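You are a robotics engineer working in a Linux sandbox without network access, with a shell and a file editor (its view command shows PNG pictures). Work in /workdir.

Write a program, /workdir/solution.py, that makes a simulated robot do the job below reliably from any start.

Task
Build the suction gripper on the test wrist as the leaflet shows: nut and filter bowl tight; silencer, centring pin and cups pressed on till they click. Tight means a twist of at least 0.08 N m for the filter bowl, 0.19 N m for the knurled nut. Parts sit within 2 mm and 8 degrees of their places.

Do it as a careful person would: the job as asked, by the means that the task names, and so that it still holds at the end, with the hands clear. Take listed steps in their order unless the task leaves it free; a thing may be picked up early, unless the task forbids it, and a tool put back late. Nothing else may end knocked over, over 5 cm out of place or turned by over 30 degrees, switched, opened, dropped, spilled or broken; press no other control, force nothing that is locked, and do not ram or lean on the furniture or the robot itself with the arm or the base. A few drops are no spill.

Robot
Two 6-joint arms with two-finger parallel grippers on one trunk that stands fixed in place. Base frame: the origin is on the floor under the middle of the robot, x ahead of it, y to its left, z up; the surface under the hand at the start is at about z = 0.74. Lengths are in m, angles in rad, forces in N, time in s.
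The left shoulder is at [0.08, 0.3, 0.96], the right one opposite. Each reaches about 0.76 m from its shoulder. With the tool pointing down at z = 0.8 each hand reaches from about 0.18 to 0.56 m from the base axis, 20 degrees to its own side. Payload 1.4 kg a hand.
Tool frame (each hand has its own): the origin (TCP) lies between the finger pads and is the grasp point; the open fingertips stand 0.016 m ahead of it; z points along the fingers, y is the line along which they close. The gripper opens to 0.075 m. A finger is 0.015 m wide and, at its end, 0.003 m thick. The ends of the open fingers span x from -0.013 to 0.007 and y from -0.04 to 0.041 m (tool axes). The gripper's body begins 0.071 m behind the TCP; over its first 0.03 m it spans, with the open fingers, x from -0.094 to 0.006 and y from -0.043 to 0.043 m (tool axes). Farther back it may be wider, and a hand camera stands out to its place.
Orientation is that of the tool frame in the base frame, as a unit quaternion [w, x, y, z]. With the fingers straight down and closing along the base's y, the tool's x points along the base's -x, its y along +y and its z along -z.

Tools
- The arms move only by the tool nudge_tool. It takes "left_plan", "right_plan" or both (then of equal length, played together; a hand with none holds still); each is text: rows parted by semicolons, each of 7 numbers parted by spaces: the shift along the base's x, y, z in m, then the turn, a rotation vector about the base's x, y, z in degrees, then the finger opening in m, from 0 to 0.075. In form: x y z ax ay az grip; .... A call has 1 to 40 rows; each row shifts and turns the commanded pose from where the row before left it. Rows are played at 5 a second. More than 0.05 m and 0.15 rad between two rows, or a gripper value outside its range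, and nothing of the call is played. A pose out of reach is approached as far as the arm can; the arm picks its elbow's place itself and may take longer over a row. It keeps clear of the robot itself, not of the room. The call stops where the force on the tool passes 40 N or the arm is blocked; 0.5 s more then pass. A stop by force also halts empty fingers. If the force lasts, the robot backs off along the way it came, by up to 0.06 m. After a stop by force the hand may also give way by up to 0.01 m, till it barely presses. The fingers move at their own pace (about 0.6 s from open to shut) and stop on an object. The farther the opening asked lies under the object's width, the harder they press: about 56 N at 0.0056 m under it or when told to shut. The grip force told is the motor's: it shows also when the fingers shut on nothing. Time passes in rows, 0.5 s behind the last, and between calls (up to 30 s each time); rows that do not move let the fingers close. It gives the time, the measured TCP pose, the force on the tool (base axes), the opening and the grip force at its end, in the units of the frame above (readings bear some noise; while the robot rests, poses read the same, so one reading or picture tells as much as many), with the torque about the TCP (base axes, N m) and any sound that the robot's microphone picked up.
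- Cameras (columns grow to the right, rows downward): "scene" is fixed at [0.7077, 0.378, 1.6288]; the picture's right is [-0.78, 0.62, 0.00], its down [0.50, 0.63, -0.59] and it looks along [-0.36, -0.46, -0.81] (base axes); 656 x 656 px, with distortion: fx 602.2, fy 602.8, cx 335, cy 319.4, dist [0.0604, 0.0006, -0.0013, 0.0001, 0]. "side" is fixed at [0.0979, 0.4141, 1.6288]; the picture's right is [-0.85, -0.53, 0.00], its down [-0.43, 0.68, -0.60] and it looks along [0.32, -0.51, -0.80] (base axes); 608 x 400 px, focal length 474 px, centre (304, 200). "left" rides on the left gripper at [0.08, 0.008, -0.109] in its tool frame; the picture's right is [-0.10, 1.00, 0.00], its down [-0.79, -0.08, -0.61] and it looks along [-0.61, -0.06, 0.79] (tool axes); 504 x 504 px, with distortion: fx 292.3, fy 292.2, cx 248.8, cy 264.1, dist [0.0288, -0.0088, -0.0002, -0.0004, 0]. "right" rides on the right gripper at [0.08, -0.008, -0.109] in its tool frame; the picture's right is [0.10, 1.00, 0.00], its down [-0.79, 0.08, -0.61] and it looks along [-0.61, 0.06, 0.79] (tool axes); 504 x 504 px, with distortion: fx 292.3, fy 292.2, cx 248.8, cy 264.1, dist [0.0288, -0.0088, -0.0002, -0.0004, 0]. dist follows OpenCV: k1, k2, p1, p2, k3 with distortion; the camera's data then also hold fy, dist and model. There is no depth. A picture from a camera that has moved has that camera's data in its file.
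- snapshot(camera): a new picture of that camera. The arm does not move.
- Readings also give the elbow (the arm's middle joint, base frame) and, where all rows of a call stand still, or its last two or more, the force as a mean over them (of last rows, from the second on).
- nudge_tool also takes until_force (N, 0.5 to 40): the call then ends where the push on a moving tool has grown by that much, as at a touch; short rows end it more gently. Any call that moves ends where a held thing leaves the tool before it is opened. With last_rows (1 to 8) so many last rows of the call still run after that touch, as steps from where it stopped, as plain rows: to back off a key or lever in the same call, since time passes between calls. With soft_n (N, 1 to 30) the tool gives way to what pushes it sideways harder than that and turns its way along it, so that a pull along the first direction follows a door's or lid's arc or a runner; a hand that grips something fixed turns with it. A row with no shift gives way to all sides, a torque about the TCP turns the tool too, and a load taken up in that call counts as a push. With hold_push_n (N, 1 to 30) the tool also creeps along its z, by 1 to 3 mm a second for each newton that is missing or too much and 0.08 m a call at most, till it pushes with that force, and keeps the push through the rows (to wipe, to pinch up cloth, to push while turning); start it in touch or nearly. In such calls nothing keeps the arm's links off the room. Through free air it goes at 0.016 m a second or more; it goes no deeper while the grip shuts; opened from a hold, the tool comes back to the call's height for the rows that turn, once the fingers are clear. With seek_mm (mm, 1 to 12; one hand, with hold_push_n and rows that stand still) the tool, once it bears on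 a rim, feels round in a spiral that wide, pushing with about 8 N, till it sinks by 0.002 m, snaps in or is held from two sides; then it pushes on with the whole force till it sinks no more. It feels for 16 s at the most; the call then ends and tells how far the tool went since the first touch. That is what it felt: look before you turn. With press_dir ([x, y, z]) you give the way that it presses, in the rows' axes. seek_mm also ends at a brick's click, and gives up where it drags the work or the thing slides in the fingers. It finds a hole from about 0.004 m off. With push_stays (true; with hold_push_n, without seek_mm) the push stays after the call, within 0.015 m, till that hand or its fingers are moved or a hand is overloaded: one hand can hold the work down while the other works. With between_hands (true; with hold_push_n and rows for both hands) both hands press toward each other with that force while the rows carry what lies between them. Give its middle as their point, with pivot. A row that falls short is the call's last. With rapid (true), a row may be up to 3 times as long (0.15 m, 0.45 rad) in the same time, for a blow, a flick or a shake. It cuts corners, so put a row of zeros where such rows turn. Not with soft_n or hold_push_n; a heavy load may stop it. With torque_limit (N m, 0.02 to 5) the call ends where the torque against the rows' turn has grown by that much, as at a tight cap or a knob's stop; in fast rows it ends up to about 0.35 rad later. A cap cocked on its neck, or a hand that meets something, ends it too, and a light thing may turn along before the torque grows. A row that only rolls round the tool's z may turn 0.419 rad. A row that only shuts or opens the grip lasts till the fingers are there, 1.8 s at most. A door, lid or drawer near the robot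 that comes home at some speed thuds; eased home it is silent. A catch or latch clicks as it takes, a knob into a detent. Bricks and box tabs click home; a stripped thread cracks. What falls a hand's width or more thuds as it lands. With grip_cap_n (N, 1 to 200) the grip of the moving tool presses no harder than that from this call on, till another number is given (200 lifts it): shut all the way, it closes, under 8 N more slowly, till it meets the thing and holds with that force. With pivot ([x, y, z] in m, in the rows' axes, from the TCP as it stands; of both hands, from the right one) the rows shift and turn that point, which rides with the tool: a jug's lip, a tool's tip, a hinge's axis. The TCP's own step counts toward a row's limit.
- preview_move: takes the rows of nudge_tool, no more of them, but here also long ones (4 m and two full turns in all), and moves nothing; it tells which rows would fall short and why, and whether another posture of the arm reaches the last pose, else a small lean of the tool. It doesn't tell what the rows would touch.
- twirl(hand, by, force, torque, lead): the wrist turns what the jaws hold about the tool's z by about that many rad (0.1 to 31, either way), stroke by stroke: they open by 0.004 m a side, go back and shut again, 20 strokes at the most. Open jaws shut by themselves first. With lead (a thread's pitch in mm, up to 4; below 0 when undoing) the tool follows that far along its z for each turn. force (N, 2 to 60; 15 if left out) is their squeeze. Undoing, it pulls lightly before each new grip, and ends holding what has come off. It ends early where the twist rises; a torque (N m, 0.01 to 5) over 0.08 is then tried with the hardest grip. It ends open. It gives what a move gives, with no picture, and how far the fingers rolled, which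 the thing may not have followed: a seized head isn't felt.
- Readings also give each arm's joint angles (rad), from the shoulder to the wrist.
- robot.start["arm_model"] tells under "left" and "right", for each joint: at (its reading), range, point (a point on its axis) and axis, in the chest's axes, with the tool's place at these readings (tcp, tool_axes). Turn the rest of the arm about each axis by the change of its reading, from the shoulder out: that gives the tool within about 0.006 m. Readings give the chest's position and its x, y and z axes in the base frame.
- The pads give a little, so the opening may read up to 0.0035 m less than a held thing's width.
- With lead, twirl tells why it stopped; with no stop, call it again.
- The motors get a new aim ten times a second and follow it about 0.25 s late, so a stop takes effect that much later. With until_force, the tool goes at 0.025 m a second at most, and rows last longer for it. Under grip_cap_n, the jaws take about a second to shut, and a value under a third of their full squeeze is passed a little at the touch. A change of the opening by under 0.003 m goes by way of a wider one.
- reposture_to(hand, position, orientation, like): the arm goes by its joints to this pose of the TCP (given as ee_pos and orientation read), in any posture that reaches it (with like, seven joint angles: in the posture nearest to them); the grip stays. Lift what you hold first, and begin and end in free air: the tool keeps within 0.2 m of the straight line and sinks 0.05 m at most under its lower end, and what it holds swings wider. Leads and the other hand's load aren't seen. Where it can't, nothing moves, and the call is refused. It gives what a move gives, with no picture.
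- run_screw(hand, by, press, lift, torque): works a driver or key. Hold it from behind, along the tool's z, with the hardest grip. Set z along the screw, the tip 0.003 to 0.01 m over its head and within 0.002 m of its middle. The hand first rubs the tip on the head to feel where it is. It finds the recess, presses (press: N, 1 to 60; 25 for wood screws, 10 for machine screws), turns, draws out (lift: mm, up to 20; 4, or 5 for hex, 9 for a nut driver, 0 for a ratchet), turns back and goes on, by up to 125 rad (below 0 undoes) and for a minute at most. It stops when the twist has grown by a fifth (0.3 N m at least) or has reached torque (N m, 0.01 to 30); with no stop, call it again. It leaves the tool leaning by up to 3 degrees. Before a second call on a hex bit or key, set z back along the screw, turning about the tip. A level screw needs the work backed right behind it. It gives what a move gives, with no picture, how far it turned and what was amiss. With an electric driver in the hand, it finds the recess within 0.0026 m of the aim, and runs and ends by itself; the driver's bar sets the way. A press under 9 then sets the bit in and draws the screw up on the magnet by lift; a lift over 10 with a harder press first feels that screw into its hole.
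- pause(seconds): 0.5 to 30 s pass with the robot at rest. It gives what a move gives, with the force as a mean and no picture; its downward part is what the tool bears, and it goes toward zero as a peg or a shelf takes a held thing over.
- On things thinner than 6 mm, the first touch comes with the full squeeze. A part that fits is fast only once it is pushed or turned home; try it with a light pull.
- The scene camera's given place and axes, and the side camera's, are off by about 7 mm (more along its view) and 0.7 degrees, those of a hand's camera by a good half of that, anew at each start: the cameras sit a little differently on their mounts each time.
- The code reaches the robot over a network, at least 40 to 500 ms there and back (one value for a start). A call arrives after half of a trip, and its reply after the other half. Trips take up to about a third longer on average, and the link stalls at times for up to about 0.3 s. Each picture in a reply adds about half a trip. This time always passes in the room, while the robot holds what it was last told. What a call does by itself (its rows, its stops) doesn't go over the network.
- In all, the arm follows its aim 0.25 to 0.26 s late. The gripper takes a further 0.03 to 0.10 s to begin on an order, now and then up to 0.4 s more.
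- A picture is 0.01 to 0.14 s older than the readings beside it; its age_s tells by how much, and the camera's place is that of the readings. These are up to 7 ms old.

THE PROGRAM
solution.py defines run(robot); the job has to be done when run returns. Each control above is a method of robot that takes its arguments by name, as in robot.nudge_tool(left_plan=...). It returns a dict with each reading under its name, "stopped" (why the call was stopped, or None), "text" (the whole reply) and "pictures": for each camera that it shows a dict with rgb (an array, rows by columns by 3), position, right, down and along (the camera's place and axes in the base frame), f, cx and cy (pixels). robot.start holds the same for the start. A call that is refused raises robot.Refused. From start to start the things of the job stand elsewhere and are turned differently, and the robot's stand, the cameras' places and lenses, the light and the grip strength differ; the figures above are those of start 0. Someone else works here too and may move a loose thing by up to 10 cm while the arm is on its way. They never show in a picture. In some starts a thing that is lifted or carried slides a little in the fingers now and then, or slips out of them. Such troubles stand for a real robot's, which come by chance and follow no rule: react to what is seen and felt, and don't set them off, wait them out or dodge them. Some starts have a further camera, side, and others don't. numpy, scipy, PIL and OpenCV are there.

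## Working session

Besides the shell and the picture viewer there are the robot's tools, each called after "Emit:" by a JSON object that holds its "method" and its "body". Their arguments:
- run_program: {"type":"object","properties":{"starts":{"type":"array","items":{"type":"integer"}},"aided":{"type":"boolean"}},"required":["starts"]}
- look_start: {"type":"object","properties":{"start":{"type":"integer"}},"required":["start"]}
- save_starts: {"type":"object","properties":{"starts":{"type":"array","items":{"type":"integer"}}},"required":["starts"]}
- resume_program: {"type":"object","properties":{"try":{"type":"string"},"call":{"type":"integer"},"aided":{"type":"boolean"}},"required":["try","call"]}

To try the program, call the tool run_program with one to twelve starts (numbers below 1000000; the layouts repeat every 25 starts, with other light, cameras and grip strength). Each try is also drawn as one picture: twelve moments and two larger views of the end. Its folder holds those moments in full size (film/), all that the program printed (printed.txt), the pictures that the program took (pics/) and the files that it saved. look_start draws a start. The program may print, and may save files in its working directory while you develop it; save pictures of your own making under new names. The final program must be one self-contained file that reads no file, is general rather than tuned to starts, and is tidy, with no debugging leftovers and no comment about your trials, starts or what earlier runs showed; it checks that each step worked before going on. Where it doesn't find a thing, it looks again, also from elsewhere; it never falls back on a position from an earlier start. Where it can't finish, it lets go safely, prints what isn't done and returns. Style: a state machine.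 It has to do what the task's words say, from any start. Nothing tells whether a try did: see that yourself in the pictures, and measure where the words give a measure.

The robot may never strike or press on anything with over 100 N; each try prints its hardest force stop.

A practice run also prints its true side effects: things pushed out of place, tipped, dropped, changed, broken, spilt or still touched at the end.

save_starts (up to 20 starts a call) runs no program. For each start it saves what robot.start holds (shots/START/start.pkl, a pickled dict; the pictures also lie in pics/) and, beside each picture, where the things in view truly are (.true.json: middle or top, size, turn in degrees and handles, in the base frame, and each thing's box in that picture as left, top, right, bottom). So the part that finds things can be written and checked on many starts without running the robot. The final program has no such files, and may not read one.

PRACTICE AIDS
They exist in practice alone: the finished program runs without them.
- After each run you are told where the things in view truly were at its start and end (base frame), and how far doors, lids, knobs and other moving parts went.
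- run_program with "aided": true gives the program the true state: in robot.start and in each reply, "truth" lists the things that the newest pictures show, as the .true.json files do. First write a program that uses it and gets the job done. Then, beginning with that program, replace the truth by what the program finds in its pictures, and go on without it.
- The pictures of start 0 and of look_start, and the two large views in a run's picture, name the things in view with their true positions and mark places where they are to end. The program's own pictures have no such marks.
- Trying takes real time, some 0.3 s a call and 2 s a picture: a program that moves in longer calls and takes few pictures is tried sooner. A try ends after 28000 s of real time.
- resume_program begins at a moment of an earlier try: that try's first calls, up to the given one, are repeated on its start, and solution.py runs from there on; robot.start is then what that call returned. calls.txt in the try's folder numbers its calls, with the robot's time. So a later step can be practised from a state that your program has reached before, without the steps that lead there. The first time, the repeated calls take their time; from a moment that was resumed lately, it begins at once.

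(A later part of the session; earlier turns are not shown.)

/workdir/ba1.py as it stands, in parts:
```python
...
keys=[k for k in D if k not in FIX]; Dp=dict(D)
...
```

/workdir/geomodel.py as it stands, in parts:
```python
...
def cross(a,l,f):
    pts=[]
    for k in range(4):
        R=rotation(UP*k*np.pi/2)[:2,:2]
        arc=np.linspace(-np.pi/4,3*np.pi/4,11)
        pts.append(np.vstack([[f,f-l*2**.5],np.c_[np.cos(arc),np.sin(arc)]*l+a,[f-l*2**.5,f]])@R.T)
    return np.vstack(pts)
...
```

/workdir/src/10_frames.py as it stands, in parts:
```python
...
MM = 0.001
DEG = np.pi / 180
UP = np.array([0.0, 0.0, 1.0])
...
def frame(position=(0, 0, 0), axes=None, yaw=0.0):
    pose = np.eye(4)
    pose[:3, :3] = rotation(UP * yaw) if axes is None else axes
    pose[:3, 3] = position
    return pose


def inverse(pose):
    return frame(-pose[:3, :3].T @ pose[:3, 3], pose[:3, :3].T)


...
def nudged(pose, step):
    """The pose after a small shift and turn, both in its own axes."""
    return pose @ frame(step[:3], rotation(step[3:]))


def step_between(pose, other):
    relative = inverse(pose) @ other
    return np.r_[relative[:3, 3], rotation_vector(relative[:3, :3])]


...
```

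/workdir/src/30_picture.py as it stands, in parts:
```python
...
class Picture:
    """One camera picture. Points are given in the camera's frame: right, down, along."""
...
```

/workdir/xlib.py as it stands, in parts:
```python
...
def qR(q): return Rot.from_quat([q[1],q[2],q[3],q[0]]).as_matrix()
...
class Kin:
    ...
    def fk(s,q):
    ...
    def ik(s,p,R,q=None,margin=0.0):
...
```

```bash
cd /workdir && cat geomodel.py xlib.py x_views.py core.py build_dev.py
```

```text
from core import *
D=dict(wp=50,wt=8,wsx=44,wsr=4,wsh=12,wb=35,wb0=14.3,wb1=22.4,wbh=46,wf=31.5,wfh=55,wfc=1,wsd=3.92,wst=140,wtr=2.6,wtc=2.2,wth=112,wd=20,wdr=2.9,wdh=63,
 kl=96,kw=16,kh=20,kf=110,kfh=4,kp=40,kr=4.8,
 cr=28,ch=12,cpr=3,cph=19,chr=4,cdr=3,cp1=20,cp2=14,cd=20,cc=0.6,
 el=72,ew=18,ec=8,eh=22,ehr=4,edr=3,ep=12,epr=2.5,eph=29,ee=56,ecr=6,ebr=11,ebh=27.5,esr=2.8,esh=44,
 ma=25.456,ml=10,mf=21.1,mh=12,mr=5,mc=4,mpr=2.5,ph=8,pr=6,pc=4,
 nr=5.7,ng=5.7,nz=25,nh=30,nc=0.8, fr=7.5,fi=2.9,fh=20, sr=9.8,sh=28, br=14.3,bh=33,
 t0=4.8,t1=7.9,t2=6,t3=3.45,tz0=10,tz1=13.5,tz2=35.5,th=45,tc=1,
 u0=8.5,u1=12.1,uz=9,uh=22,ui=4,uc=0.8, p0=7.4,pz=12.2,p1=2.95,pz1=20,p2=1,pz2=24,
 v0=8,vz0=9,v1=13,vz1=12.2,v2=9.2,vz2=16,v3=13.7,vh=22,vi=3.5,vzi=16,v4=13)
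FOOT=1.2
def cross(a,l,f):
    pts=[]
    for k in range(4):
        R=rotation(UP*k*np.pi/2)[:2,:2]
        arc=np.linspace(-np.pi/4,3*np.pi/4,11)
        pts.append(np.vstack([[f,f-l*2**.5],np.c_[np.cos(arc),np.sin(arc)]*l+a,[f-l*2**.5,f]])@R.T)
    return np.vstack(pts)
def plate(d,h,r,c,z):
    s=Shape(); o=cross(d['ma'],d['ml'],d['mf'])
    s.outline(o,h).outline(o,z,0.5).ring(c,h).prism(rounded_box(d['mf'],d['mf'],1)[::2],0,h)
    for k in range(4):
        s.prism(o[13*k:13*k+13][[0,1,3,5,7,9,11,12]],0,h); s.ring(r,h,rotation(UP*k*np.pi/2)[:2,:2]@[d['ma'],d['ma']])
    return s
def make(name,d,z=FOOT):
    g=lambda *k:[d[x] for x in k]
    top=lambda r,h,c:[(r,h-c,.5),(r-c,h,.5)]
    s=Shape(); sq=np.array([(1,1),(-1,1),(-1,-1),(1,-1)])
    if name=='wrist':
        s.outline(sq*d['wp'],d['wt']).outline(sq*d['wp'],z,.5).prism(sq*d['wp'],0,d['wt'])
        for c in sq*d['wsx']: s.turned([(d['wsr'],d['wt'],0),(d['wsr'],d['wsh'])],c)
        s.turned([(d['wb'],d['wt']),(d['wb'],d['wb0']),(d['wb'],d['wb1']),(d['wb'],d['wbh'])]).turned([(d['wf'],d['wbh'],0)]+top(*g('wf','wfh','wfc')))
        s.turned([(d['wsd'],d['wfh']),(d['wsd'],d['wth']),(d['wsd'],d['wst']-d['wtc'],0),(d['wtr'],d['wst'])]).turned([(d['wdr'],d['wfh'])]+top(d['wdr'],d['wdh'],.8),(0,-d['wd']))
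    if name=='rack':
        s.outline(sq*g('kl','kw'),d['kh']).prism(sq*g('kl','kw'),0,d['kh']).outline(sq*g('kf','kw'),d['kfh']).prism(sq*g('kf','kw'),0,d['kfh'])
        for k in range(-2,3): s.ring(d['kr'],d['kh'],(k*d['kp'],0))
    if name=='coupling':
        s.turned([(d['cr'],z)]+top(*g('cr','ch','cc'))).ring(d['chr'],d['ch']).ring(d['cdr'],d['ch'],(0,-d['cd']))
        for x in (-d['cp1'],d['cp2']): s.turned([(d['cpr'],d['ch'])]+top(d['cpr'],d['cph'],.8),(x,0))
    if name=='ejector body':
        o=rounded_box(*g('el','ew','ec')); h=d['eh']
        s.outline(o,h).outline(o,z,.5).prism(o,0,h).ring(d['ehr'],h).ring(d['ecr'],h,(d['ee'],0))
        for x in (-d['cp1'],d['cp2']): s.ring(d['edr'],h,(x,0))
        for y in (-d['ep'],d['ep']): s.turned([(d['epr'],h)]+top(d['epr'],d['eph'],.8),(0,y))
        s.turned([(d['ebr'],h),(d['ebr'],d['ebh']),(d['esr'],d['ebh'])]+top(d['esr'],d['esh'],.8),(-d['ee'],0))
    if name=='manifold':
        s=plate(d,*g('mh','mr','mc'),z)
        for y in (-d['ep'],d['ep']): s.ring(d['mpr'],d['mh'],(0,y))
    if name=='keeper plate': s=plate(d,*g('ph','pr','pc'),z)
    if name=='nozzle cartridge': s.turned([(d['nr'],z),(d['nr'],d['nz'],0),(d['ng'],d['nz'])]+top(*g('ng','nh','nc')))
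    if name=='filter element': s.turned([(d['fr'],z),g('fr','fh')]).ring(*g('fi','fh'))
    if name=='silencer': s.turned([(d['sr'],z),g('sr','sh')])
    if name=='filter bowl': s.turned([(d['br'],z),g('br','bh')])
    if name=='cup stem': s.turned([(d['t0'],z),(*g('t0','tz0'),0),(*g('t1','tz0'),.5),g('t1','tz1'),(*g('t2','tz1'),0)]+top(*g('t2','tz2','tc'))+[(*g('t3','tz2'),0)]+top(*g('t3','th','tc')))
    if name=='knurled nut': s.turned([(d['u0'],z),(*g('u0','uz'),0),g('u1','uz')]+top(*g('u1','uh','uc'))).ring(*g('ui','uh'))
    if name=='centring pin': s.turned([(d['p0'],z),g('p0','pz'),(*g('p1','pz'),0),(*g('p1','pz1'),0),g('p2','pz2')])
    if name=='suction cup': s.turned([(d['v0'],z),(*g('v0','vz0'),0),g('v1','vz1'),(*g('v2','vz2'),0),g('v3','vh')])
    return s.done()
NAMES=['wrist','rack','coupling','ejector body','manifold','keeper plate','nozzle cartridge','filter element','silencer','filter bowl','cup stem','knurled nut','centring pin','suction cup']
def truth(s):
    T={}
    for f in _g.glob(f'/workdir/shots/{s}/pics/*.true.json'):
        for t in json.load(open(f))['things']: T[(t['name'],tuple(t['centre']))]=t
    return list(T.values())
import glob as _g
def hand_shape(o):
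    s=Shape()
    for k in (-1,1):
        f=lambda rows:np.array([(x,k*(o*500+y),z) for z,xs,t in rows for x in xs for y in (0,t)],float)
        s.lump(f([(18,(-10,5),3),(-9,(-27,5),7)])).lump(f([(-9,(-27,5),7),(-56,(-62,5),28)]))
    s.lump(np.array([(x,y,z) for x in (-94,5) for y in (-66,66) for z in (-56,-120)],float))
    return s.done()
import numpy as np, cv2, pickle, time
from scipy.spatial.transform import Rotation as Rot
def qR(q): return Rot.from_quat([q[1],q[2],q[3],q[0]]).as_matrix()
DOWN=np.diag([-1.,1.,-1.])
def Rz(a): return Rot.from_euler('z',a,degrees=True).as_matrix()
def Ry(a): return Rot.from_euler('y',a,degrees=True).as_matrix()
def Rx(a): return Rot.from_euler('x',a,degrees=True).as_matrix()
class Arm:
    def __init__(s,robot,h):
        s.r=robot;s.h=h;s.last=robot.start
        s.p=np.array(s.last[h+'_ee_pos']);s.R=qR(s.last[h+'_orientation']);s.g=0.075
    def rows(s,p,R,step=0.04,astep=0.14):
        d=np.array(p)-s.p; rv=Rot.from_matrix(R@s.R.T).as_rotvec()
        n=max(1,int(np.ceil(max(np.linalg.norm(d)/step,np.linalg.norm(rv)/astep))))
        return [np.r_[d/n,np.degrees(rv)/n,s.g]]*n
    def play(s,rows,**k):
        txt='; '.join(' '.join('%.6f'%v for v in r) for r in rows)
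        s.last=s.r.nudge_tool(**{s.h+'_plan':txt},**k)
        for r in rows:
            s.p=s.p+r[:3]; s.R=Rot.from_rotvec(np.radians(r[3:6])).as_matrix()@s.R
        return s.last
    def go(s,p,R=None,g=None,step=0.04,still=0,**k):
        if g is not None: s.g=g
        rows=s.rows(p,s.R if R is None else R,step)+[np.r_[np.zeros(6),s.g]]*still
        return s.play(rows,**k)
    def pos(s): return np.array(s.last[s.h+'_ee_pos'])
    def rot(s): return qR(s.last[s.h+'_orientation'])
    def show(s,tag=''):
        l=s.last;h=s.h
        print(tag,'t',l['time'],'pos',l[h+'_ee_pos'],'err',np.round((s.pos()-s.p)*1000,1),'rerr',np.round(Rot.from_matrix(s.rot()@s.R.T).as_rotvec(degrees=True),1),'F',l[h+'_force'],'T',l[h+'_wrist_torque'],'op',l[h+'_opening'],l[h+'_finger_force'],'stop',l['stopped'],list(l.get('pictures',{})))
class Kin:
    def __init__(s,start,h):
        m=start['arm_model'][h]; idx=[0,1,3,4,5,6]
        c=np.array(start['chest position']); A=np.array(start['chest axes']).T
        s.at=np.array(m['at'])[idx]; s.lim=np.array(m['range'])[idx]
        s.pt=np.array(m['point'])[idx]@A.T+c; ax=np.array(m['axis'])[idx]@A.T; s.ax=ax/np.linalg.norm(ax,axis=1,keepdims=True)
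        s.tcp=A@np.array(m['tcp'])+c; s.R0=Rot.from_matrix(A@np.array(m['tool_axes']).T).as_matrix()
    def fk(s,q):
        R=np.eye(3);t=np.zeros(3);P=[];W=[]
        for i in range(6):
            P.append(R@s.pt[i]+t);W.append(R@s.ax[i])
            r=cv2.Rodrigues(s.ax[i]*(q[i]-s.at[i]))[0]
            t=t+R@(s.pt[i]-r@s.pt[i]);R=R@r
        p=R@s.tcp+t;P=np.array(P);W=np.array(W)
        J=np.r_[np.cross(W,p-P).T,W.T]
        return p,R@s.R0,J,P
    def ik(s,p,R,q=None,margin=0.0):
        q=s.at.copy() if q is None else np.array(q,float)
        for it in range(80):
            a,b,J,_=s.fk(q); e=np.r_[p-a,cv2.Rodrigues(R@b.T)[0].ravel()*0.2]
            if np.linalg.norm(e)<1e-5: break
            J=J*np.array([1,1,1,.2,.2,.2])[:,None]
            dq=J.T@np.linalg.solve(J@J.T+1e-4*np.eye(6)*min(1,np.linalg.norm(e)*20+0.01),e)
            dq*=min(1,0.4/np.abs(dq).max())
            q=np.clip(q+dq,s.lim[:,0]+margin,s.lim[:,1]-margin)
        return q,np.linalg.norm(e)
def hand_points():
    P=[]
    for s in (-1,1):
        for z,xs,t in ((17,(-9,5),3),(5,(-16,5),5),(-10,(-27,-10,5),7),(-30,(-42,-18,5),14),(-55,(-60,-40,-20,5),27)):
            P+=[(x,s*(37.5+y),z) for x in xs for y in (0,t)]
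    P+=[(x,y,-62) for x in range(-94,10,14) for y in range(-49,50,14)]
    P+=[(86+a,b,-116+c) for a in (-20,0,20) for b in (-18,0,18) for c in (-20,0,20)]+[(x,0,-115) for x in range(0,80,12)]
    P+=[(-140,0,-170),(-140,0,-220)]
    return np.array(P)*MM
def run(robot):
    import pickle
    rng=np.random.default_rng(0)
    A={h:Arm(robot,h) for h in ('left','right')}; K={h:Kin(robot.start,h) for h in A}
    S={n:make(n,D) for n in NAMES}; log=[]; T=robot.start['truth']; HP=hand_points()
    key=round(T[0]['centre'][0],3)
    W=WR[key]
    obst=[(S[t['name']],frame(t['centre'][:2]+[.74],yaw=t['yaw']*DEG)) for t in T]+[(S['wrist'],frame(W+[.74])),(S['rack'],frame([W[0]+.023,W[1]-.21,.74],yaw=np.pi/2))]
    def free(p,R,m=0.016):
        P=HP@R.T+p
        if P[:,2].min()<0.76+m or (P[:,0]-0.58*(P[:,2]-.74)).max()>0.66-m or P[:,1].max()>0.42: return False
        return all(s.distance(apply(inverse(q),P)).min()>m for s,q in obst if np.linalg.norm(q[:3,3]-p)<0.3)
    def snap(h,tag):
        l=A[h].last; r=robot.snapshot(camera=h)
        log.append(dict(h=h,tag=tag,read={k:v for k,v in l.items() if k not in('pictures','truth','text')},pic=r['pictures'][h],pc=A[h].p.copy(),Rc=A[h].R.copy()))
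    def reach(h,p,R): return K[h].ik(p+0.012*np.array([1,0,0]),R,margin=0.08)[1]<1e-4
    for h in A: A[h].go(A[h].p+[0,0,0.06]); A[h].go([0.3,0.36 if h=='left' else -0.36,0.99],DOWN)
    jobs=[];seen=set()
    for t in sorted(T,key=lambda t:abs(np.hypot(t['centre'][0]-.06,abs(t['centre'][1])-.3)-.45)):
        if t['name'] not in seen: seen.add(t['name']); jobs.append((t['name'],np.array(t['centre']),t['size'][0]))
    jobs+=[('wrist',np.array(W+[.8]),.15)]*2+[('rack',np.array([W[0]+.023,W[1]-.21,.75]),.2)]
    for name,c,size in jobs:
        h='left' if c[1]>0 else 'right'; a=A[h]; sh=np.array([0.06,0.3 if h=='left' else -0.3,0]); home=np.array([0.3,1.2*sh[1],0.99])
        az=np.degrees(np.arctan2(*(c-sh)[1::-1]))
        for el in (18,30,45,65):
            for it in range(150):
                e=el+it*0.1; dist=0.055+size*0.85+it*0.0004; tilt=np.clip(90-e-37.7+rng.uniform(0,28),0,55)
                Z=Rz(az+rng.uniform(-80,80)); R=Z@Ry(-tilt)@DOWN
                p=c+Z@[-dist*np.cos(e*DEG),0,dist*np.sin(e*DEG)]-R@[0.08,0,-0.109]
                top=np.r_[(p-0.05*(p-sh))[:2],0.97]
                if np.hypot(*(p-sh)[:2])>0.3 and all(free(p+(top-p)*k,R) for k in np.linspace(0,1,8)) and reach(h,p,R) and reach(h,top,R): break
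            else: continue
            a.go(top,R); a.go(p,R,step=0.025); snap(h,name); a.go(top,R)
        a.go(home,DOWN)
    pickle.dump(log,open('log.pkl','wb'))
WR={0.307: [0.496, -0.005], 0.6: [0.496, 0.045], 0.334: [0.496, 0.025]}
import glob as _g, pickle, json, sys, time
for _f in sorted(_g.glob('/workdir/src/[0-9]*.py')): exec(compile(open(_f).read(),_f,'exec'),globals())
np.set_printoptions(precision=3,suppress=True,linewidth=170)
def draw(pic,pose,bodies,screens=(),im=None,k=3,col=(0,255,0)):
    if im is None: im=cv2.resize(pic.rgb[...,::-1],None,fx=k,fy=k,interpolation=cv2.INTER_CUBIC)
    P,T,W=visible_edges(pic,pose,bodies,screens)
    for u in pic.project(apply(pose,P[W>0])): cv2.circle(im,tuple(np.round(((u+.5)*k-.5)*8).astype(int)),6,col,-1,cv2.LINE_AA,3)
    return im
def crop(im,uv,w,k=3):
    return cv2.getRectSubPix(im,(2*w*k,2*w*k),(float(round(uv[0]*k))+.5,float(round(uv[1]*k))+.5))[::-1,::-1].copy()
import glob,sys,re
src=''.join(open(f).read()+'\n' for f in sorted(glob.glob('/workdir/src/[0-3]*.py')))
src+=re.sub(r'from core import \*','',open('geomodel.py').read())+open('xlib.py').read()+open(sys.argv[1]).read()
open('solution.py','w').write(src)
```

```bash
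cd /workdir && cat ba1.py | head -90; python -c "
import pickle,numpy as np
np.set_printoptions(precision=4,suppress=True,linewidth=150)
d,w,D=pickle.load(open('ba2.pkl','rb'))
print({k:round(float(v),2) for k,v in D.items()})
print(len(d)); import collections
print(collections.Counter((x['s'],x['l']['h']) for x in d))
s=pickle.load(open('shots/0/start.pkl','rb'))
for k,v in s['arm_model']['left'].items(): print(k,np.array(v))
print(s.keys()); print({k:v for k,v in s['pictures']['left'].items() if k!='rgb'})
"
```

```text
from geomodel import *
import geomodel
data,worlds,D0=pickle.load(open(sys.argv[1],'rb'))
D=dict(geomodel.D); D.update(D0 if sys.argv[1]!='ba1.pkl' else {}); D.update(eval(sys.argv[3]))
FIX=dict(ma=25.456,ch=12,mh=12,ph=8,ep=12,cp1=20,cp2=14,cd=20,wd=20,ee=56) if len(sys.argv)>5 else {}
D.update(FIX)
keys=[k for k in D if k not in FIX]; Dp=dict(D)
pics=[Picture(d['l']['pic']) for d in data]
def refind():
    S={n:make(n,D) for n in NAMES}
    for d,pic in zip(data,pics):
        B=[(S[n],p) for n,p,_ in worlds[d['s']]]; A=adjoint(pic.pose); cov=A@spread(5,2.5)@A.T
        f0=Fit(pic,B,inverse(pic.pose),cov,d['scr'],d['pose'],(1.5,1,.7))
        if f0.support<0.5:
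            f=find(pic,B,inverse(pic.pose),cov,d['scr'],most=3,widths=(5,3,2,1.5,1,.7))
            if f.support>f0.support: f0=f
        d['pose'],d['sup'],d['cnt']=f0.pose,f0.support,f0.count; pic.__dict__.pop('maps',None)
def fixtures():
    S={n:make(n,D) for n in NAMES}
    for s,B in worlds.items():
        for b in B[-2:]:
            r=[]
            for d,pic in zip(data,pics):
                if d['s']==s and d['sup']>0.3 and d['cnt']>150:
                    f=find(pic,[(S[b[0]],np.eye(4))],d['pose']@b[1],spread((15,8,1),(.3,.3,1)),d['scr'],most=3,widths=(3,2,1)); pic.__dict__.pop('maps',None)
                    if f.count>150: r.append(np.r_[(inverse(d['pose'])@f.pose)[:3,3],f.support])
            r=np.array(r); r=r[r[:,3]>=np.median(r[:,3])]; b[1]=frame([*np.median(r,0)[:2],.74],yaw=-np.pi/2); print(s,b[0],np.median(r,0))
if sys.argv[1]=='ba1.pkl':
    for d in data: d['pose']=d['pose']@frame((0,0,-.0012))
    for s,B in worlds.items(): B[-1][1]=shifted(B[-2][1],(.024,-.21,0))
T0={s:[p.copy() for n,p,a in B] for s,B in worlds.items()}
for s,B in worlds.items():
    for i,(t) in enumerate([t for t in truth(s) if t['tilt']==0 and not (s==13 and 'nut' in t['name'])]): T0[s][i]=frame(t['centre'][:2]+[.74],yaw=t['yaw']*DEG)
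boff={};n=len(keys)
for s,B in worlds.items(): boff[s]=n; n+=3*len(B)
for width in eval(sys.argv[4]):
    if width=='r': refind(); continue
    if width=='f': fixtures(); continue
    S={m:make(m,D) for m in NAMES}; dS={m:[] for m in NAMES}
    for j,k in enumerate(keys):
        for m in NAMES:
            if k[0] not in dict(zip(NAMES,['w','k','c','ec','me','mp','n','f','s','b','t','u','p','v']))[m]: continue
            for e in (1e-3,-1e-3):
                s2=make(m,{**D,k:D[k]+e})
                if s2.edges.shape==S[m].edges.shape and s2.walls.shape==S[m].walls.shape:
                    if np.abs(s2.edges-S[m].edges).max()>1e-9 or (len(s2.walls) and np.abs(s2.walls-S[m].walls).max()>1e-9): dS[m].append((j,e,s2))
                    break
    H=np.zeros((n,n));b=np.zeros(n);back=[];tot=[]
    for d,pic in zip(data,pics):
        B=worlds[d['s']];pose=d['pose'];bodies=[(S[m],p) for m,p,_ in B]
        P,T,W=visible_edges(pic,pose,bodies,d['scr']); G=np.zeros((len(P),3,n),np.float32); o=0; eye=inverse(pose)[:3,3]
        for i,(m,p,_) in enumerate(B):
            e=apply(inverse(p),eye); P0=S[m].outline_from(e)[0]; sl=slice(o,o+len(P0)); o+=len(P0)
            if not W[sl].any(): continue
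            for j,eps,s2 in dS[m]: G[sl,:,j]=(s2.outline_from(e)[0]-P0)@p[:3,:3].T/eps
            c=boff[d['s']]+3*i; G[sl,0,c]=G[sl,1,c+1]=MM; G[sl,:,c+2]=np.cross(UP,P[sl]-p[:3,3])*DEG
        k=W>0; P,T,W,G=P[k],T[k],W[k],G[k]
        if len(P)<30: back.append(None); continue
        px,nr=edge_pixels(pic,pose,P,T); off,tr=nearest_edges(pic,px,nr,width)
        Jc=np.einsum('ni,nij->nj',nr,pixel_rates(pic,pose,P)); Jg=np.einsum('ni,nij->nj',Jc[:,:3],G)
        ag=1/(1+(off/(0.9*width))**2)**1.5; w=W*tr*ag; d['sup']=w.sum()/W.sum(); tot.append(d['sup'])
        depth=apply(pose,P)[:,2]; wg=w
        A=adjoint(pic.pose); pr=np.linalg.inv(A@spread(5,2.5)@A.T)
        Hcc=Jc.T@(w[:,None]*Jc)+pr; bc=Jc.T@(w*off)+pr@step_between(pose,inverse(pic.pose)); Hcg=Jc.T@(w[:,None]*Jg); Hi=np.linalg.inv(Hcc)
        if d['sup']>0.8*np.median([x['sup'] for x in data if x['s']==d['s']]):
            H+=Jg.T@(w[:,None]*Jg)-Hcg.T@Hi@Hcg; b+=Jg.T@(w*off)-Hcg.T@Hi@bc
        back.append((Hi,bc,Hcg))
    for j,k in enumerate(keys): H[j,j]+=1; b[j]+=(Dp[k]-D[k])
    for s,B in worlds.items():
        for i,(m,p,a) in enumerate(B):
            c=boff[s]+3*i; wt=np.array([300,300,30]) if a else np.array([.1,.1,.1]); t=T0[s][i] if a else p
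            H[range(c,c+3),range(c,c+3)]+=wt; b[c:c+3]+=wt*np.r_[(t-p)[:2,3]/MM,wrap(yaw_of(t)-yaw_of(p))/DEG]
    x=np.linalg.solve(H,b)*1.3
    for j,k in enumerate(keys): D[k]+=x[j]
    for s,B in worlds.items():
        for i,bd in enumerate(B):
            c=boff[s]+3*i; bd[1]=frame(bd[1][:3,3]+np.r_[x[c:c+2]*MM,0],yaw=yaw_of(bd[1])+x[c+2]*DEG)
    for d,r in zip(data,back):
        if r: d['pose']=nudged(d['pose'],r[0]@(1.3*r[1]-r[2]@x))
    print(width,round(np.median(tot),3),round(np.percentile(tot,10),3),round(np.abs(x[:len(keys)]).max(),2),flush=True)
print({k:round(float(v),2) for k,v in D.items()})
for s,B in worlds.items(): print(s,[(b[1][:2,3]*1000,round(yaw_of(b[1])/DEG,2)) for b in B[-2:]],'rms',np.sqrt(np.mean([((b[1]-t)[:2,3]*1000)**2 for b,t in zip(B[:-2],T0[s])])))
pickle.dump((data,worlds,D),open(sys.argv[2],'wb'))
{'wp': 49.74, 'wt': 7.98, 'wsx': 44.26, 'wsr': 4.1, 'wsh': 11.68, 'wb': 34.98, 'wb0': 14.31, 'wb1': 22.43, 'wbh': 46.1, 'wf': 31.39, 'wfh': 55.1, 'wfc': 0.21, 'wsd': 3.92, 'wst': 141.05, 'wtr': 4.02, 'wtc': 1.73, 'wth': 112.15, 'wd': 20.0, 'wdr': 2.82, 'wdh': 63.48, 'kl': 98.65, 'kw': 16.71, 'kh': 15.71, 'kf': 112.45, 'kfh': 3.79, 'kp': 39.79, 'kr': 4.54, 'cr': 27.78, 'ch': 12.0, 'cpr': 2.99, 'cph': 19.43, 'chr': 3.97, 'cdr': 3.0, 'cp1': 20.0, 'cp2': 14.0, 'cd': 20.0, 'cc': -0.08, 'el': 71.97, 'ew': 17.95, 'ec': 7.86, 'eh': 22.09, 'ehr': 3.87, 'edr': 2.93, 'ep': 12.0, 'epr': 2.54, 'eph': 29.53, 'ee': 56.0, 'ecr': 5.92, 'ebr': 11.0, 'ebh': 27.5, 'esr': 2.74, 'esh': 44.21, 'ma': 25.46, 'ml': 10.0, 'mf': 21.14, 'mh': 12.0, 'mr': 4.91, 'mc': 3.97, 'mpr': 2.5, 'ph': 8.0, 'pr': 6.0, 'pc': 3.96, 'nr': 5.42, 'ng': 5.68, 'nz': 24.93, 'nh': 29.35, 'nc': 0.0, 'fr': 7.52, 'fi': 2.88, 'fh': 20.05, 'sr': 9.63, 'sh': 27.85, 'br': 14.33, 'bh': 32.66, 't0':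 4.62, 't1': 7.78, 't2': 5.95, 't3': 3.46, 'tz0': 10.53, 'tz1': 13.56, 'tz2': 34.93, 'th': 44.29, 'tc': -0.01, 'u0': 8.51, 'u1': 11.98, 'uz': 10.83, 'uh': 22.05, 'ui': 3.97, 'uc': -0.12, 'p0': 7.41, 'pz': 12.17, 'p1': 2.99, 'pz1': 20.45, 'p2': 0.25, 'pz2': 25.46, 'v0': 7.97, 'vz0': 9.12, 'v1': 13.0, 'vz1': 12.37, 'v2': 9.69, 'vz2': 16.06, 'v3': 13.85, 'vh': 22.45, 'vi': 3.5, 'vzi': 16.0, 'v4': 13.0}
170
Counter({(0, 'right'): 32, (12, 'left'): 22, (0, 'left'): 21, (23, 'right'): 20, (13, 'left'): 18, (12, 'right'): 16, (1, 'right'): 14, (23, 'left'): 14, (13, 'right'): 13})
at [ 0.004  0.463  0.     1.636  1.036  1.564 -0.01 ]
range [[-2.583  3.019]
 [-1.536  2.059]
 [ 0.     0.   ]
 [ 0.035  3.054]
 [-1.536  1.536]
 [ 0.035  3.107]
 [-2.059  2.059]]
point [[ 0.06   0.3   -0.041]
 [ 0.08   0.3    0.   ]
 [ 0.08   0.3    0.   ]
 [ 0.198  0.299  0.236]
 [ 0.44   0.298  0.164]
 [ 0.48   0.298  0.091]
 [ 0.44   0.298  0.055]]
axis [[ 0.     0.    -1.   ]
 [ 0.004  1.     0.   ]
 [ 0.     0.     0.   ]
 [ 0.004  1.     0.   ]
 [ 0.004  1.     0.   ]
 [ 1.    -0.004  0.006]
 [-0.006  0.007  1.   ]]
slides [False False False False False False False]
tcp [ 0.397  0.298 -0.076]
tool_axes [[-1.     0.015 -0.006]
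 [ 0.015  1.    -0.007]
 [ 0.006 -0.007 -1.   ]]
dict_keys(['stopped', 'text', 'time', 'left_ee_pos', 'left_orientation', 'left_force', 'left_wrist_torque', 'left_opening', 'left_finger_force', 'left_joint angles', 'left_elbow', 'right_ee_pos', 'right_orientation', 'right_force', 'right_wrist_torque', 'right_opening', 'right_finger_force', 'right_joint angles', 'right_elbow', 'chest position', 'chest axes', 'pictures', 'arm_model'])
{'position': array([0.317, 0.308, 0.992]), 'right': array([ 0.112,  0.994, -0.008]), 'down': array([ 0.783, -0.083,  0.617]), 'along': array([ 0.612, -0.076, -0.787]), 'f': 292.3, 'cx': 248.8, 'cy': 264.1, 'fy': 292.2, 'dist': array([ 0.029, -0.009, -0.   , -0.   ,  0.   ]), 'model': 'radial', 'age_s': 0.045}
```

```bash
cd /workdir && cat > cal0.py <<'EOF'
from geomodel import *
from xlib import Kin,qR
from scipy.optimize import least_squares
data,worlds,Df=pickle.load(open('ba2.pkl','rb'))
def cam(K,q,mount):
    p,R,J,P=K.fk(q); return frame(p,R)@mount,J,P,p,R
def grav(K,q):
    p,R,J,P=K.fk(q); W=J[3:].T
    # point masses: upper arm, forearm, wrist, hand
    ms=[(1,1.0,(P[1]+P[2])/2),(2,0.9,(P[2]+P[3])/2),(3,0.45,P[3]),(4,0.4,P[4]),(5,0.75,p+R@[-0.04,0,-0.09])]
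    return np.array([sum(m*9.81*np.dot(W[j],np.cross(c-P[j],-UP)) for k,m,c in ms if k>=j) for j in range(6)])
for s in (0,1,12,13,23):
  st=pickle.load(open(f'shots/{s}/start.pkl','rb'))
  for h in ('left','right'):
    K=Kin(st,h); items=[d for d in data if d['s']==s and d['l']['h']==h and d['cnt']>120]
    if len(items)<8: continue
    med=np.median([d['sup'] for d in items]); items=[d for d in items if d['sup']>0.8*med]
    Q=[];E=[];Tm=[];G=[];S=[]
    for d in items:
        r=d['l']['read']; pic=Picture(d['l']['pic']); T=frame(r[h+'_ee_pos'],qR(r[h+'_orientation']))
        Tm.append(inverse(T)@pic.pose)
    mount=frame(np.mean([t[:3,3] for t in Tm],0),Rotation.from_matrix([t[:3,:3] for t in Tm]).mean().as_matrix())
    for d in items:
        r=d['l']['read']; pic=Picture(d['l']['pic']); T=pic.pose@inverse(mount)
        q,e=K.ik(T[:3,3],T[:3,:3],np.array(r[h+'_joint angles'])[[0,1,3,4,5,6]]); Q.append(q); G.append(grav(K,q))
        qc,e=K.ik(d['l']['pc'],d['l']['Rc'],q); S.append(qc-q)
    Q,G,S=map(np.array,(Q,G,S))
    def res(x,mode):
        out=[]
        for d,q,g,sg in zip(items,Q,G,S):
            dq=x[:6].copy()
            if 'c' in mode: dq=dq+x[12:18]*g
            if 'b' in mode: dq=dq+x[18:24]*np.tanh(g/0.1)
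            if 'd' in mode: dq=dq+x[24:30]*np.tanh(sg/0.005)
            if 's' in mode: dq=dq+x[30:36]*(q-K.at)
            C=cam(K,q+dq,nudged(mount,x[6:12]))[0]
            e=step_between(inverse(d['pose']),C)
            # residual at 0.15 m ahead
            e[:3]+=np.cross(e[3:],[0,0,0.15])
            out.append(e/np.r_[[MM]*3,[0.3*DEG]*3])
        return np.array(out)
    print('==',s,h,len(items),'mount',mount[:3,3]*1000,'G range',np.ptp(G,axis=0))
    for mode in ('','c','cb','cd','cs','cbds'):
        f=lambda x:np.r_[res(x,mode).ravel(),x[:6]/0.03,x[6:9]/.004,x[9:12]/.01,x[12:18]/0.02,x[18:]/0.02]
        r=least_squares(f,np.zeros(36),loss='soft_l1',x_scale=0.01,max_nfev=12); x=r.x; e=res(x,mode)
        print('%5s'%mode,'rms',np.sqrt((e**2).mean(0)).round(2),'med',np.median(np.abs(e),0).round(2))
        if mode in('cbds',):
            print('   off',x[:6]/DEG,'mount',x[6:9]/MM,x[9:12]/DEG); print('   c',x[12:18]/DEG,'b',x[18:24]/DEG); print('   d',x[24:30]/DEG,'s',x[30:36])
EOF
time python cal0.py
```

```text
== 0 left 21 mount [  80.248    8.236 -108.076] G range [0.    4.919 1.708 0.921 0.47  0.001]
      rms [1.39 1.02 0.96 0.83 0.81 0.44] med [1.27 0.48 0.62 0.55 0.52 0.35]
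    c rms [1.26 0.86 1.   0.51 0.63 0.45] med [1.01 0.67 0.62 0.36 0.51 0.31]
   cb rms [1.27 0.86 1.01 0.5  0.64 0.45] med [0.99 0.68 0.62 0.37 0.51 0.31]
   cd rms [0.56 0.65 0.7  0.44 0.3  0.53] med [0.37 0.46 0.4  0.29 0.14 0.53]
   cs rms [1.19 0.79 0.96 0.5  0.58 0.44] med [1.04 0.5  0.46 0.37 0.44 0.36]
 cbds rms [0.45 0.55 0.69 0.43 0.32 0.53] med [0.3  0.31 0.37 0.32 0.23 0.47]
   off [ 0.823 -1.029  0.777 -1.728  2.291  2.167] mount [ 0.002 -0.761  4.42 ] [-0.284  0.302 -0.225]
   c [-0.    -0.005  0.118 -0.051 -0.01  -0.001] b [ 0.    -0.415  0.349  0.034  0.226 -0.011]
   d [-0.247 -0.016  0.03  -0.059 -0.15  -0.102] s [ 0.004 -0.    -0.009 -0.01   0.003 -0.   ]
== 0 right 19 mount [  80.103   -8.607 -109.565] G range [0.    6.927 1.733 0.758 0.48  0.001]
      rms [4.31 3.15 3.43 2.   2.7  1.81] med [1.75 1.88 1.08 1.36 1.74 0.94]
    c rms [3.53 2.31 3.41 2.29 2.59 1.87] med [1.11 1.19 1.47 1.17 1.5  1.05]
   cb rms [3.58 2.3  3.42 2.3  2.55 1.82] med [1.24 1.03 1.13 1.29 1.26 1.18]
   cd rms [3.17 2.44 3.35 2.35 2.23 1.72] med [0.89 1.16 1.61 1.18 1.37 0.86]
   cs rms [3.04 2.5  3.08 1.95 2.24 1.81] med [1.14 0.93 0.94 0.98 1.01 0.98]
 cbds rms [2.78 2.52 3.01 2.08 1.99 1.66] med [1.16 1.26 1.23 0.68 0.93 0.74]
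   off [ 0.284 -0.661  2.816 -1.628 -1.13  -4.315] mount [-1.025 -2.425  1.433] [-0.382 -0.14  -0.307]
   c [-0.    -0.279  0.035 -1.129  0.106  0.008] b [-0.    -0.282  0.793 -1.997 -0.218  0.077]
   d [-0.231 -0.055 -0.11  -0.175 -0.273 -0.225] s [ 0.007  0.021 -0.037 -0.048 -0.005 -0.002]
== 1 right 14 mount [  80.04    -7.9   -110.137] G range [0.    2.724 0.581 0.627 0.41  0.001]
      rms [1.61 1.12 0.87 0.46 1.11 0.62] med [1.27 0.61 0.49 0.21 0.94 0.26]
    c rms [1.59 0.84 0.83 0.35 1.09 0.67] med [1.25 0.59 0.43 0.29 1.04 0.33]
   cb rms [1.62 0.83 0.83 0.36 1.08 0.63] med [1.24 0.63 0.43 0.29 0.92 0.3 ]
   cd rms [0.9  0.47 0.39 0.4  0.29 0.41] med [0.62 0.33 0.26 0.19 0.3  0.32]
   cs rms [1.04 0.77 0.6  0.36 0.98 0.51] med [0.91 0.59 0.32 0.26 0.46 0.37]
 cbds rms [0.69 0.45 0.35 0.44 0.27 0.34] med [0.43 0.27 0.24 0.14 0.22 0.23]
   off [ 0.897  0.207 -0.887  1.206  0.948  1.169] mount [-0.752  1.97  -4.153] [ 0.149 -0.09   0.112]
   c [-0.     0.106 -0.019  0.178 -0.079 -0.001] b [ 0.     0.092 -0.368  0.484  0.269 -0.008]
   d [-0.242 -0.073  0.024 -0.048 -0.144 -0.236] s [-0.011 -0.007  0.01   0.001  0.002 -0.002]
== 12 left 21 mount [  77.841    8.078 -106.383] G range [0.    6.406 2.109 0.967 0.55  0.001]
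      rms [1.03 0.66 0.87 0.56 0.84 0.67] med [0.72 0.5  0.72 0.5  0.5  0.41]
    c rms [1.02 0.64 0.89 0.48 0.6  0.68] med [0.68 0.51 0.7  0.3  0.38 0.52]
   cb rms [0.97 0.64 0.89 0.45 0.49 0.66] med [0.67 0.47 0.76 0.26 0.39 0.47]
   cd rms [0.77 0.69 0.91 0.47 0.51 0.65] med [0.37 0.41 0.55 0.31 0.35 0.46]
   cs rms [1.   0.63 0.89 0.48 0.52 0.68] med [0.68 0.54 0.7  0.29 0.37 0.43]
 cbds rms [0.8  0.67 0.89 0.44 0.44 0.63] med [0.36 0.37 0.59 0.27 0.3  0.45]
   off [ 0.721 -0.16  -0.137  0.077  1.531 -0.415] mount [0.907 1.229 1.272] [0.266 0.339 0.254]
   c [-0.    -0.004  0.015  0.299 -0.218  0.002] b [-0.    -0.071 -0.061  0.147  0.314  0.017]
   d [-0.131 -0.067  0.07  -0.035 -0.027  0.087] s [-0.001  0.003 -0.002 -0.001  0.003  0.001]
== 12 right 13 mount [  78.541   -9.089 -108.272] G range [0.    5.328 1.876 0.755 0.63  0.001]
      rms [1.41 0.67 1.13 0.45 0.48 0.55] med [1.04 0.46 0.75 0.28 0.34 0.42]
    c rms [1.26 0.67 1.15 0.42 0.42 0.61] med [1.29 0.37 0.61 0.31 0.25 0.46]
   cb rms [1.27 0.66 1.15 0.44 0.38 0.59] med [1.31 0.35 0.64 0.39 0.16 0.53]
   cd rms [0.71 0.33 0.53 0.42 0.34 0.5 ] med [0.31 0.17 0.43 0.43 0.33 0.38]
   cs rms [0.68 0.4  0.56 0.41 0.49 0.5 ] med [0.34 0.24 0.35 0.37 0.27 0.49]
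 cbds rms [0.45 0.24 0.32 0.39 0.41 0.49] med [0.33 0.2  0.23 0.3  0.43 0.39]
   off [ 0.437 -0.044 -0.468  0.744  0.876 -0.593] mount [-0.913 -0.246  3.299] [ 0.285 -0.038 -0.212]
   c [ 0.     0.073 -0.077  0.43   0.129  0.001] b [-0.    -0.039 -0.367  0.58  -0.003  0.008]
   d [-0.263  0.092 -0.031 -0.153  0.078 -0.012] s [-0.009 -0.002  0.005  0.003 -0.006 -0.001]
== 13 left 16 mount [  77.558    6.592 -106.114] G range [0.    6.679 1.856 0.984 0.62  0.001]
      rms [0.95 0.93 0.66 0.76 0.87 0.96] med [0.63 0.63 0.46 0.63 0.79 0.52]
    c rms [0.98 0.53 0.66 0.72 0.74 0.87] med [0.72 0.39 0.37 0.49 0.71 0.49]
   cb rms [0.96 0.55 0.64 0.67 0.61 0.85] med [0.51 0.49 0.37 0.48 0.48 0.54]
   cd rms [0.75 0.58 0.6  0.72 0.6  0.85] med [0.44 0.46 0.31 0.48 0.53 0.47]
   cs rms [0.99 0.44 0.56 0.7  0.64 0.9 ] med [0.75 0.34 0.34 0.38 0.53 0.48]
 cbds rms [0.74 0.56 0.49 0.59 0.48 0.86] med [0.29 0.46 0.3  0.35 0.37 0.49]
   off [ 0.26  -1.049  0.726 -0.31   0.535 -1.627] mount [ 0.899  2.071 -0.077] [-0.395  0.109  0.13 ]
   c [ 0.     0.103 -0.055 -0.093 -0.177  0.001] b [ 0.    -0.496  0.345 -0.075  0.219  0.01 ]
   d [-0.208  0.016  0.009  0.14  -0.038  0.115] s [-0.002 -0.009 -0.005 -0.007 -0.001  0.004]
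== 13 right 9 mount [  77.991   -6.717 -107.558] G range [0.    6.815 2.319 0.918 0.533 0.001]
      rms [2.18 2.76 3.95 2.14 1.15 1.29] med [1.76 1.2  1.12 0.93 0.32 1.22]
    c rms [2.09 2.52 3.55 2.26 1.09 1.38] med [1.57 0.78 1.17 1.1  0.49 1.36]
   cb rms [1.8  2.6  3.32 2.39 0.74 1.38] med [1.78 0.85 1.26 0.76 0.32 1.33]
   cd rms [0.84 2.28 2.95 2.47 0.87 1.46] med [0.37 1.01 0.94 0.98 0.8  1.49]
   cs rms [0.73 2.41 2.88 2.63 1.84 2.07] med [0.6  1.13 0.77 1.58 1.04 1.37]
 cbds rms [1.08 2.67 2.98 2.87 2.03 1.75] med [0.89 1.21 0.87 1.1  1.56 1.72]
   off [ 0.953 -0.288  0.192 -1.223  2.403  0.79 ] mount [ 3.     1.033 -1.45 ] [-0.716 -1.281 -0.182]
   c [-0.    -0.111  0.527  0.054 -0.074  0.   ] b [ 0.    -0.272  0.183 -1.14  -0.262  0.001]
   d [-0.124 -0.164 -0.575  1.171 -0.308 -0.177] s [ 0.015  0.007 -0.005 -0.002  0.002 -0.   ]
== 23 left 9 mount [  80.303    7.393 -108.568] G range [0.    5.201 1.585 1.026 0.661 0.001]
      rms [0.6  0.57 0.59 1.2  0.99 0.76] med [0.32 0.36 0.29 0.52 1.09 0.48]
    c rms [0.28 0.55 0.37 0.65 0.59 0.72] med [0.26 0.41 0.19 0.49 0.42 0.37]
   cb rms [0.28 0.57 0.36 0.71 0.48 0.74] med [0.2  0.35 0.21 0.58 0.38 0.41]
   cd rms [0.37 0.49 0.37 0.59 0.61 0.61] med [0.28 0.35 0.36 0.53 0.47 0.28]
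   cs rms [0.2  0.52 0.31 0.57 0.53 0.7 ] med [0.17 0.28 0.24 0.39 0.44 0.42]
 cbds rms [0.28 0.48 0.29 0.56 0.55 0.61] med [0.23 0.27 0.31 0.4  0.29 0.34]
   off [ 0.116 -0.397  0.339 -0.551  0.958  2.123] mount [-1.989 -1.424 -8.464] [-0.022  0.057 -0.048]
   c [ 0.    -0.026  0.049  0.246  0.343 -0.002] b [-0.    -0.174  0.149  0.101  0.278 -0.017]
   d [-0.08  -0.081  0.008  0.238 -0.131 -0.098] s [ 0.001  0.007 -0.004 -0.007 -0.008 -0.001]
== 23 right 14 mount [  79.579   -8.292 -109.152] G range [0.    5.569 1.764 0.932 0.672 0.001]
      rms [1.54 1.36 1.75 2.29 4.63 0.92] med [0.69 1.   0.68 1.06 0.4  0.2 ]
    c rms [1.65 1.43 1.67 2.43 4.7  0.97] med [0.77 1.14 0.75 0.73 0.34 0.41]
   cb rms [1.53 1.54 1.73 2.17 4.74 0.93] med [0.77 1.03 1.09 0.98 0.34 0.58]
   cd rms [1.09 1.19 1.74 2.09 4.69 1.31] med [0.72 0.95 1.01 0.94 0.35 0.6 ]
   cs rms [1.24 0.98 1.01 2.15 5.   1.03] med [0.53 0.76 0.74 1.07 1.91 0.44]
 cbds rms [0.99 0.61 0.78 2.1  4.88 1.01] med [0.33 0.49 0.47 0.89 0.33 0.71]
   off [ 0.94   0.128 -2.078  1.484  2.128 -3.313] mount [-1.603  0.468 -3.757] [0.321 0.32  0.284]
   c [-0.     0.174  0.133  0.761 -0.208  0.003] b [ 0.     0.057 -0.739  0.638  0.167  0.035]
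   d [-0.138 -0.432  0.009 -0.58   0.107  0.161] s [-0.017 -0.014  0.017  0.009 -0.005 -0.003]
real	5m8.011s
user	4m57.461s
sys	0m0.545s
```

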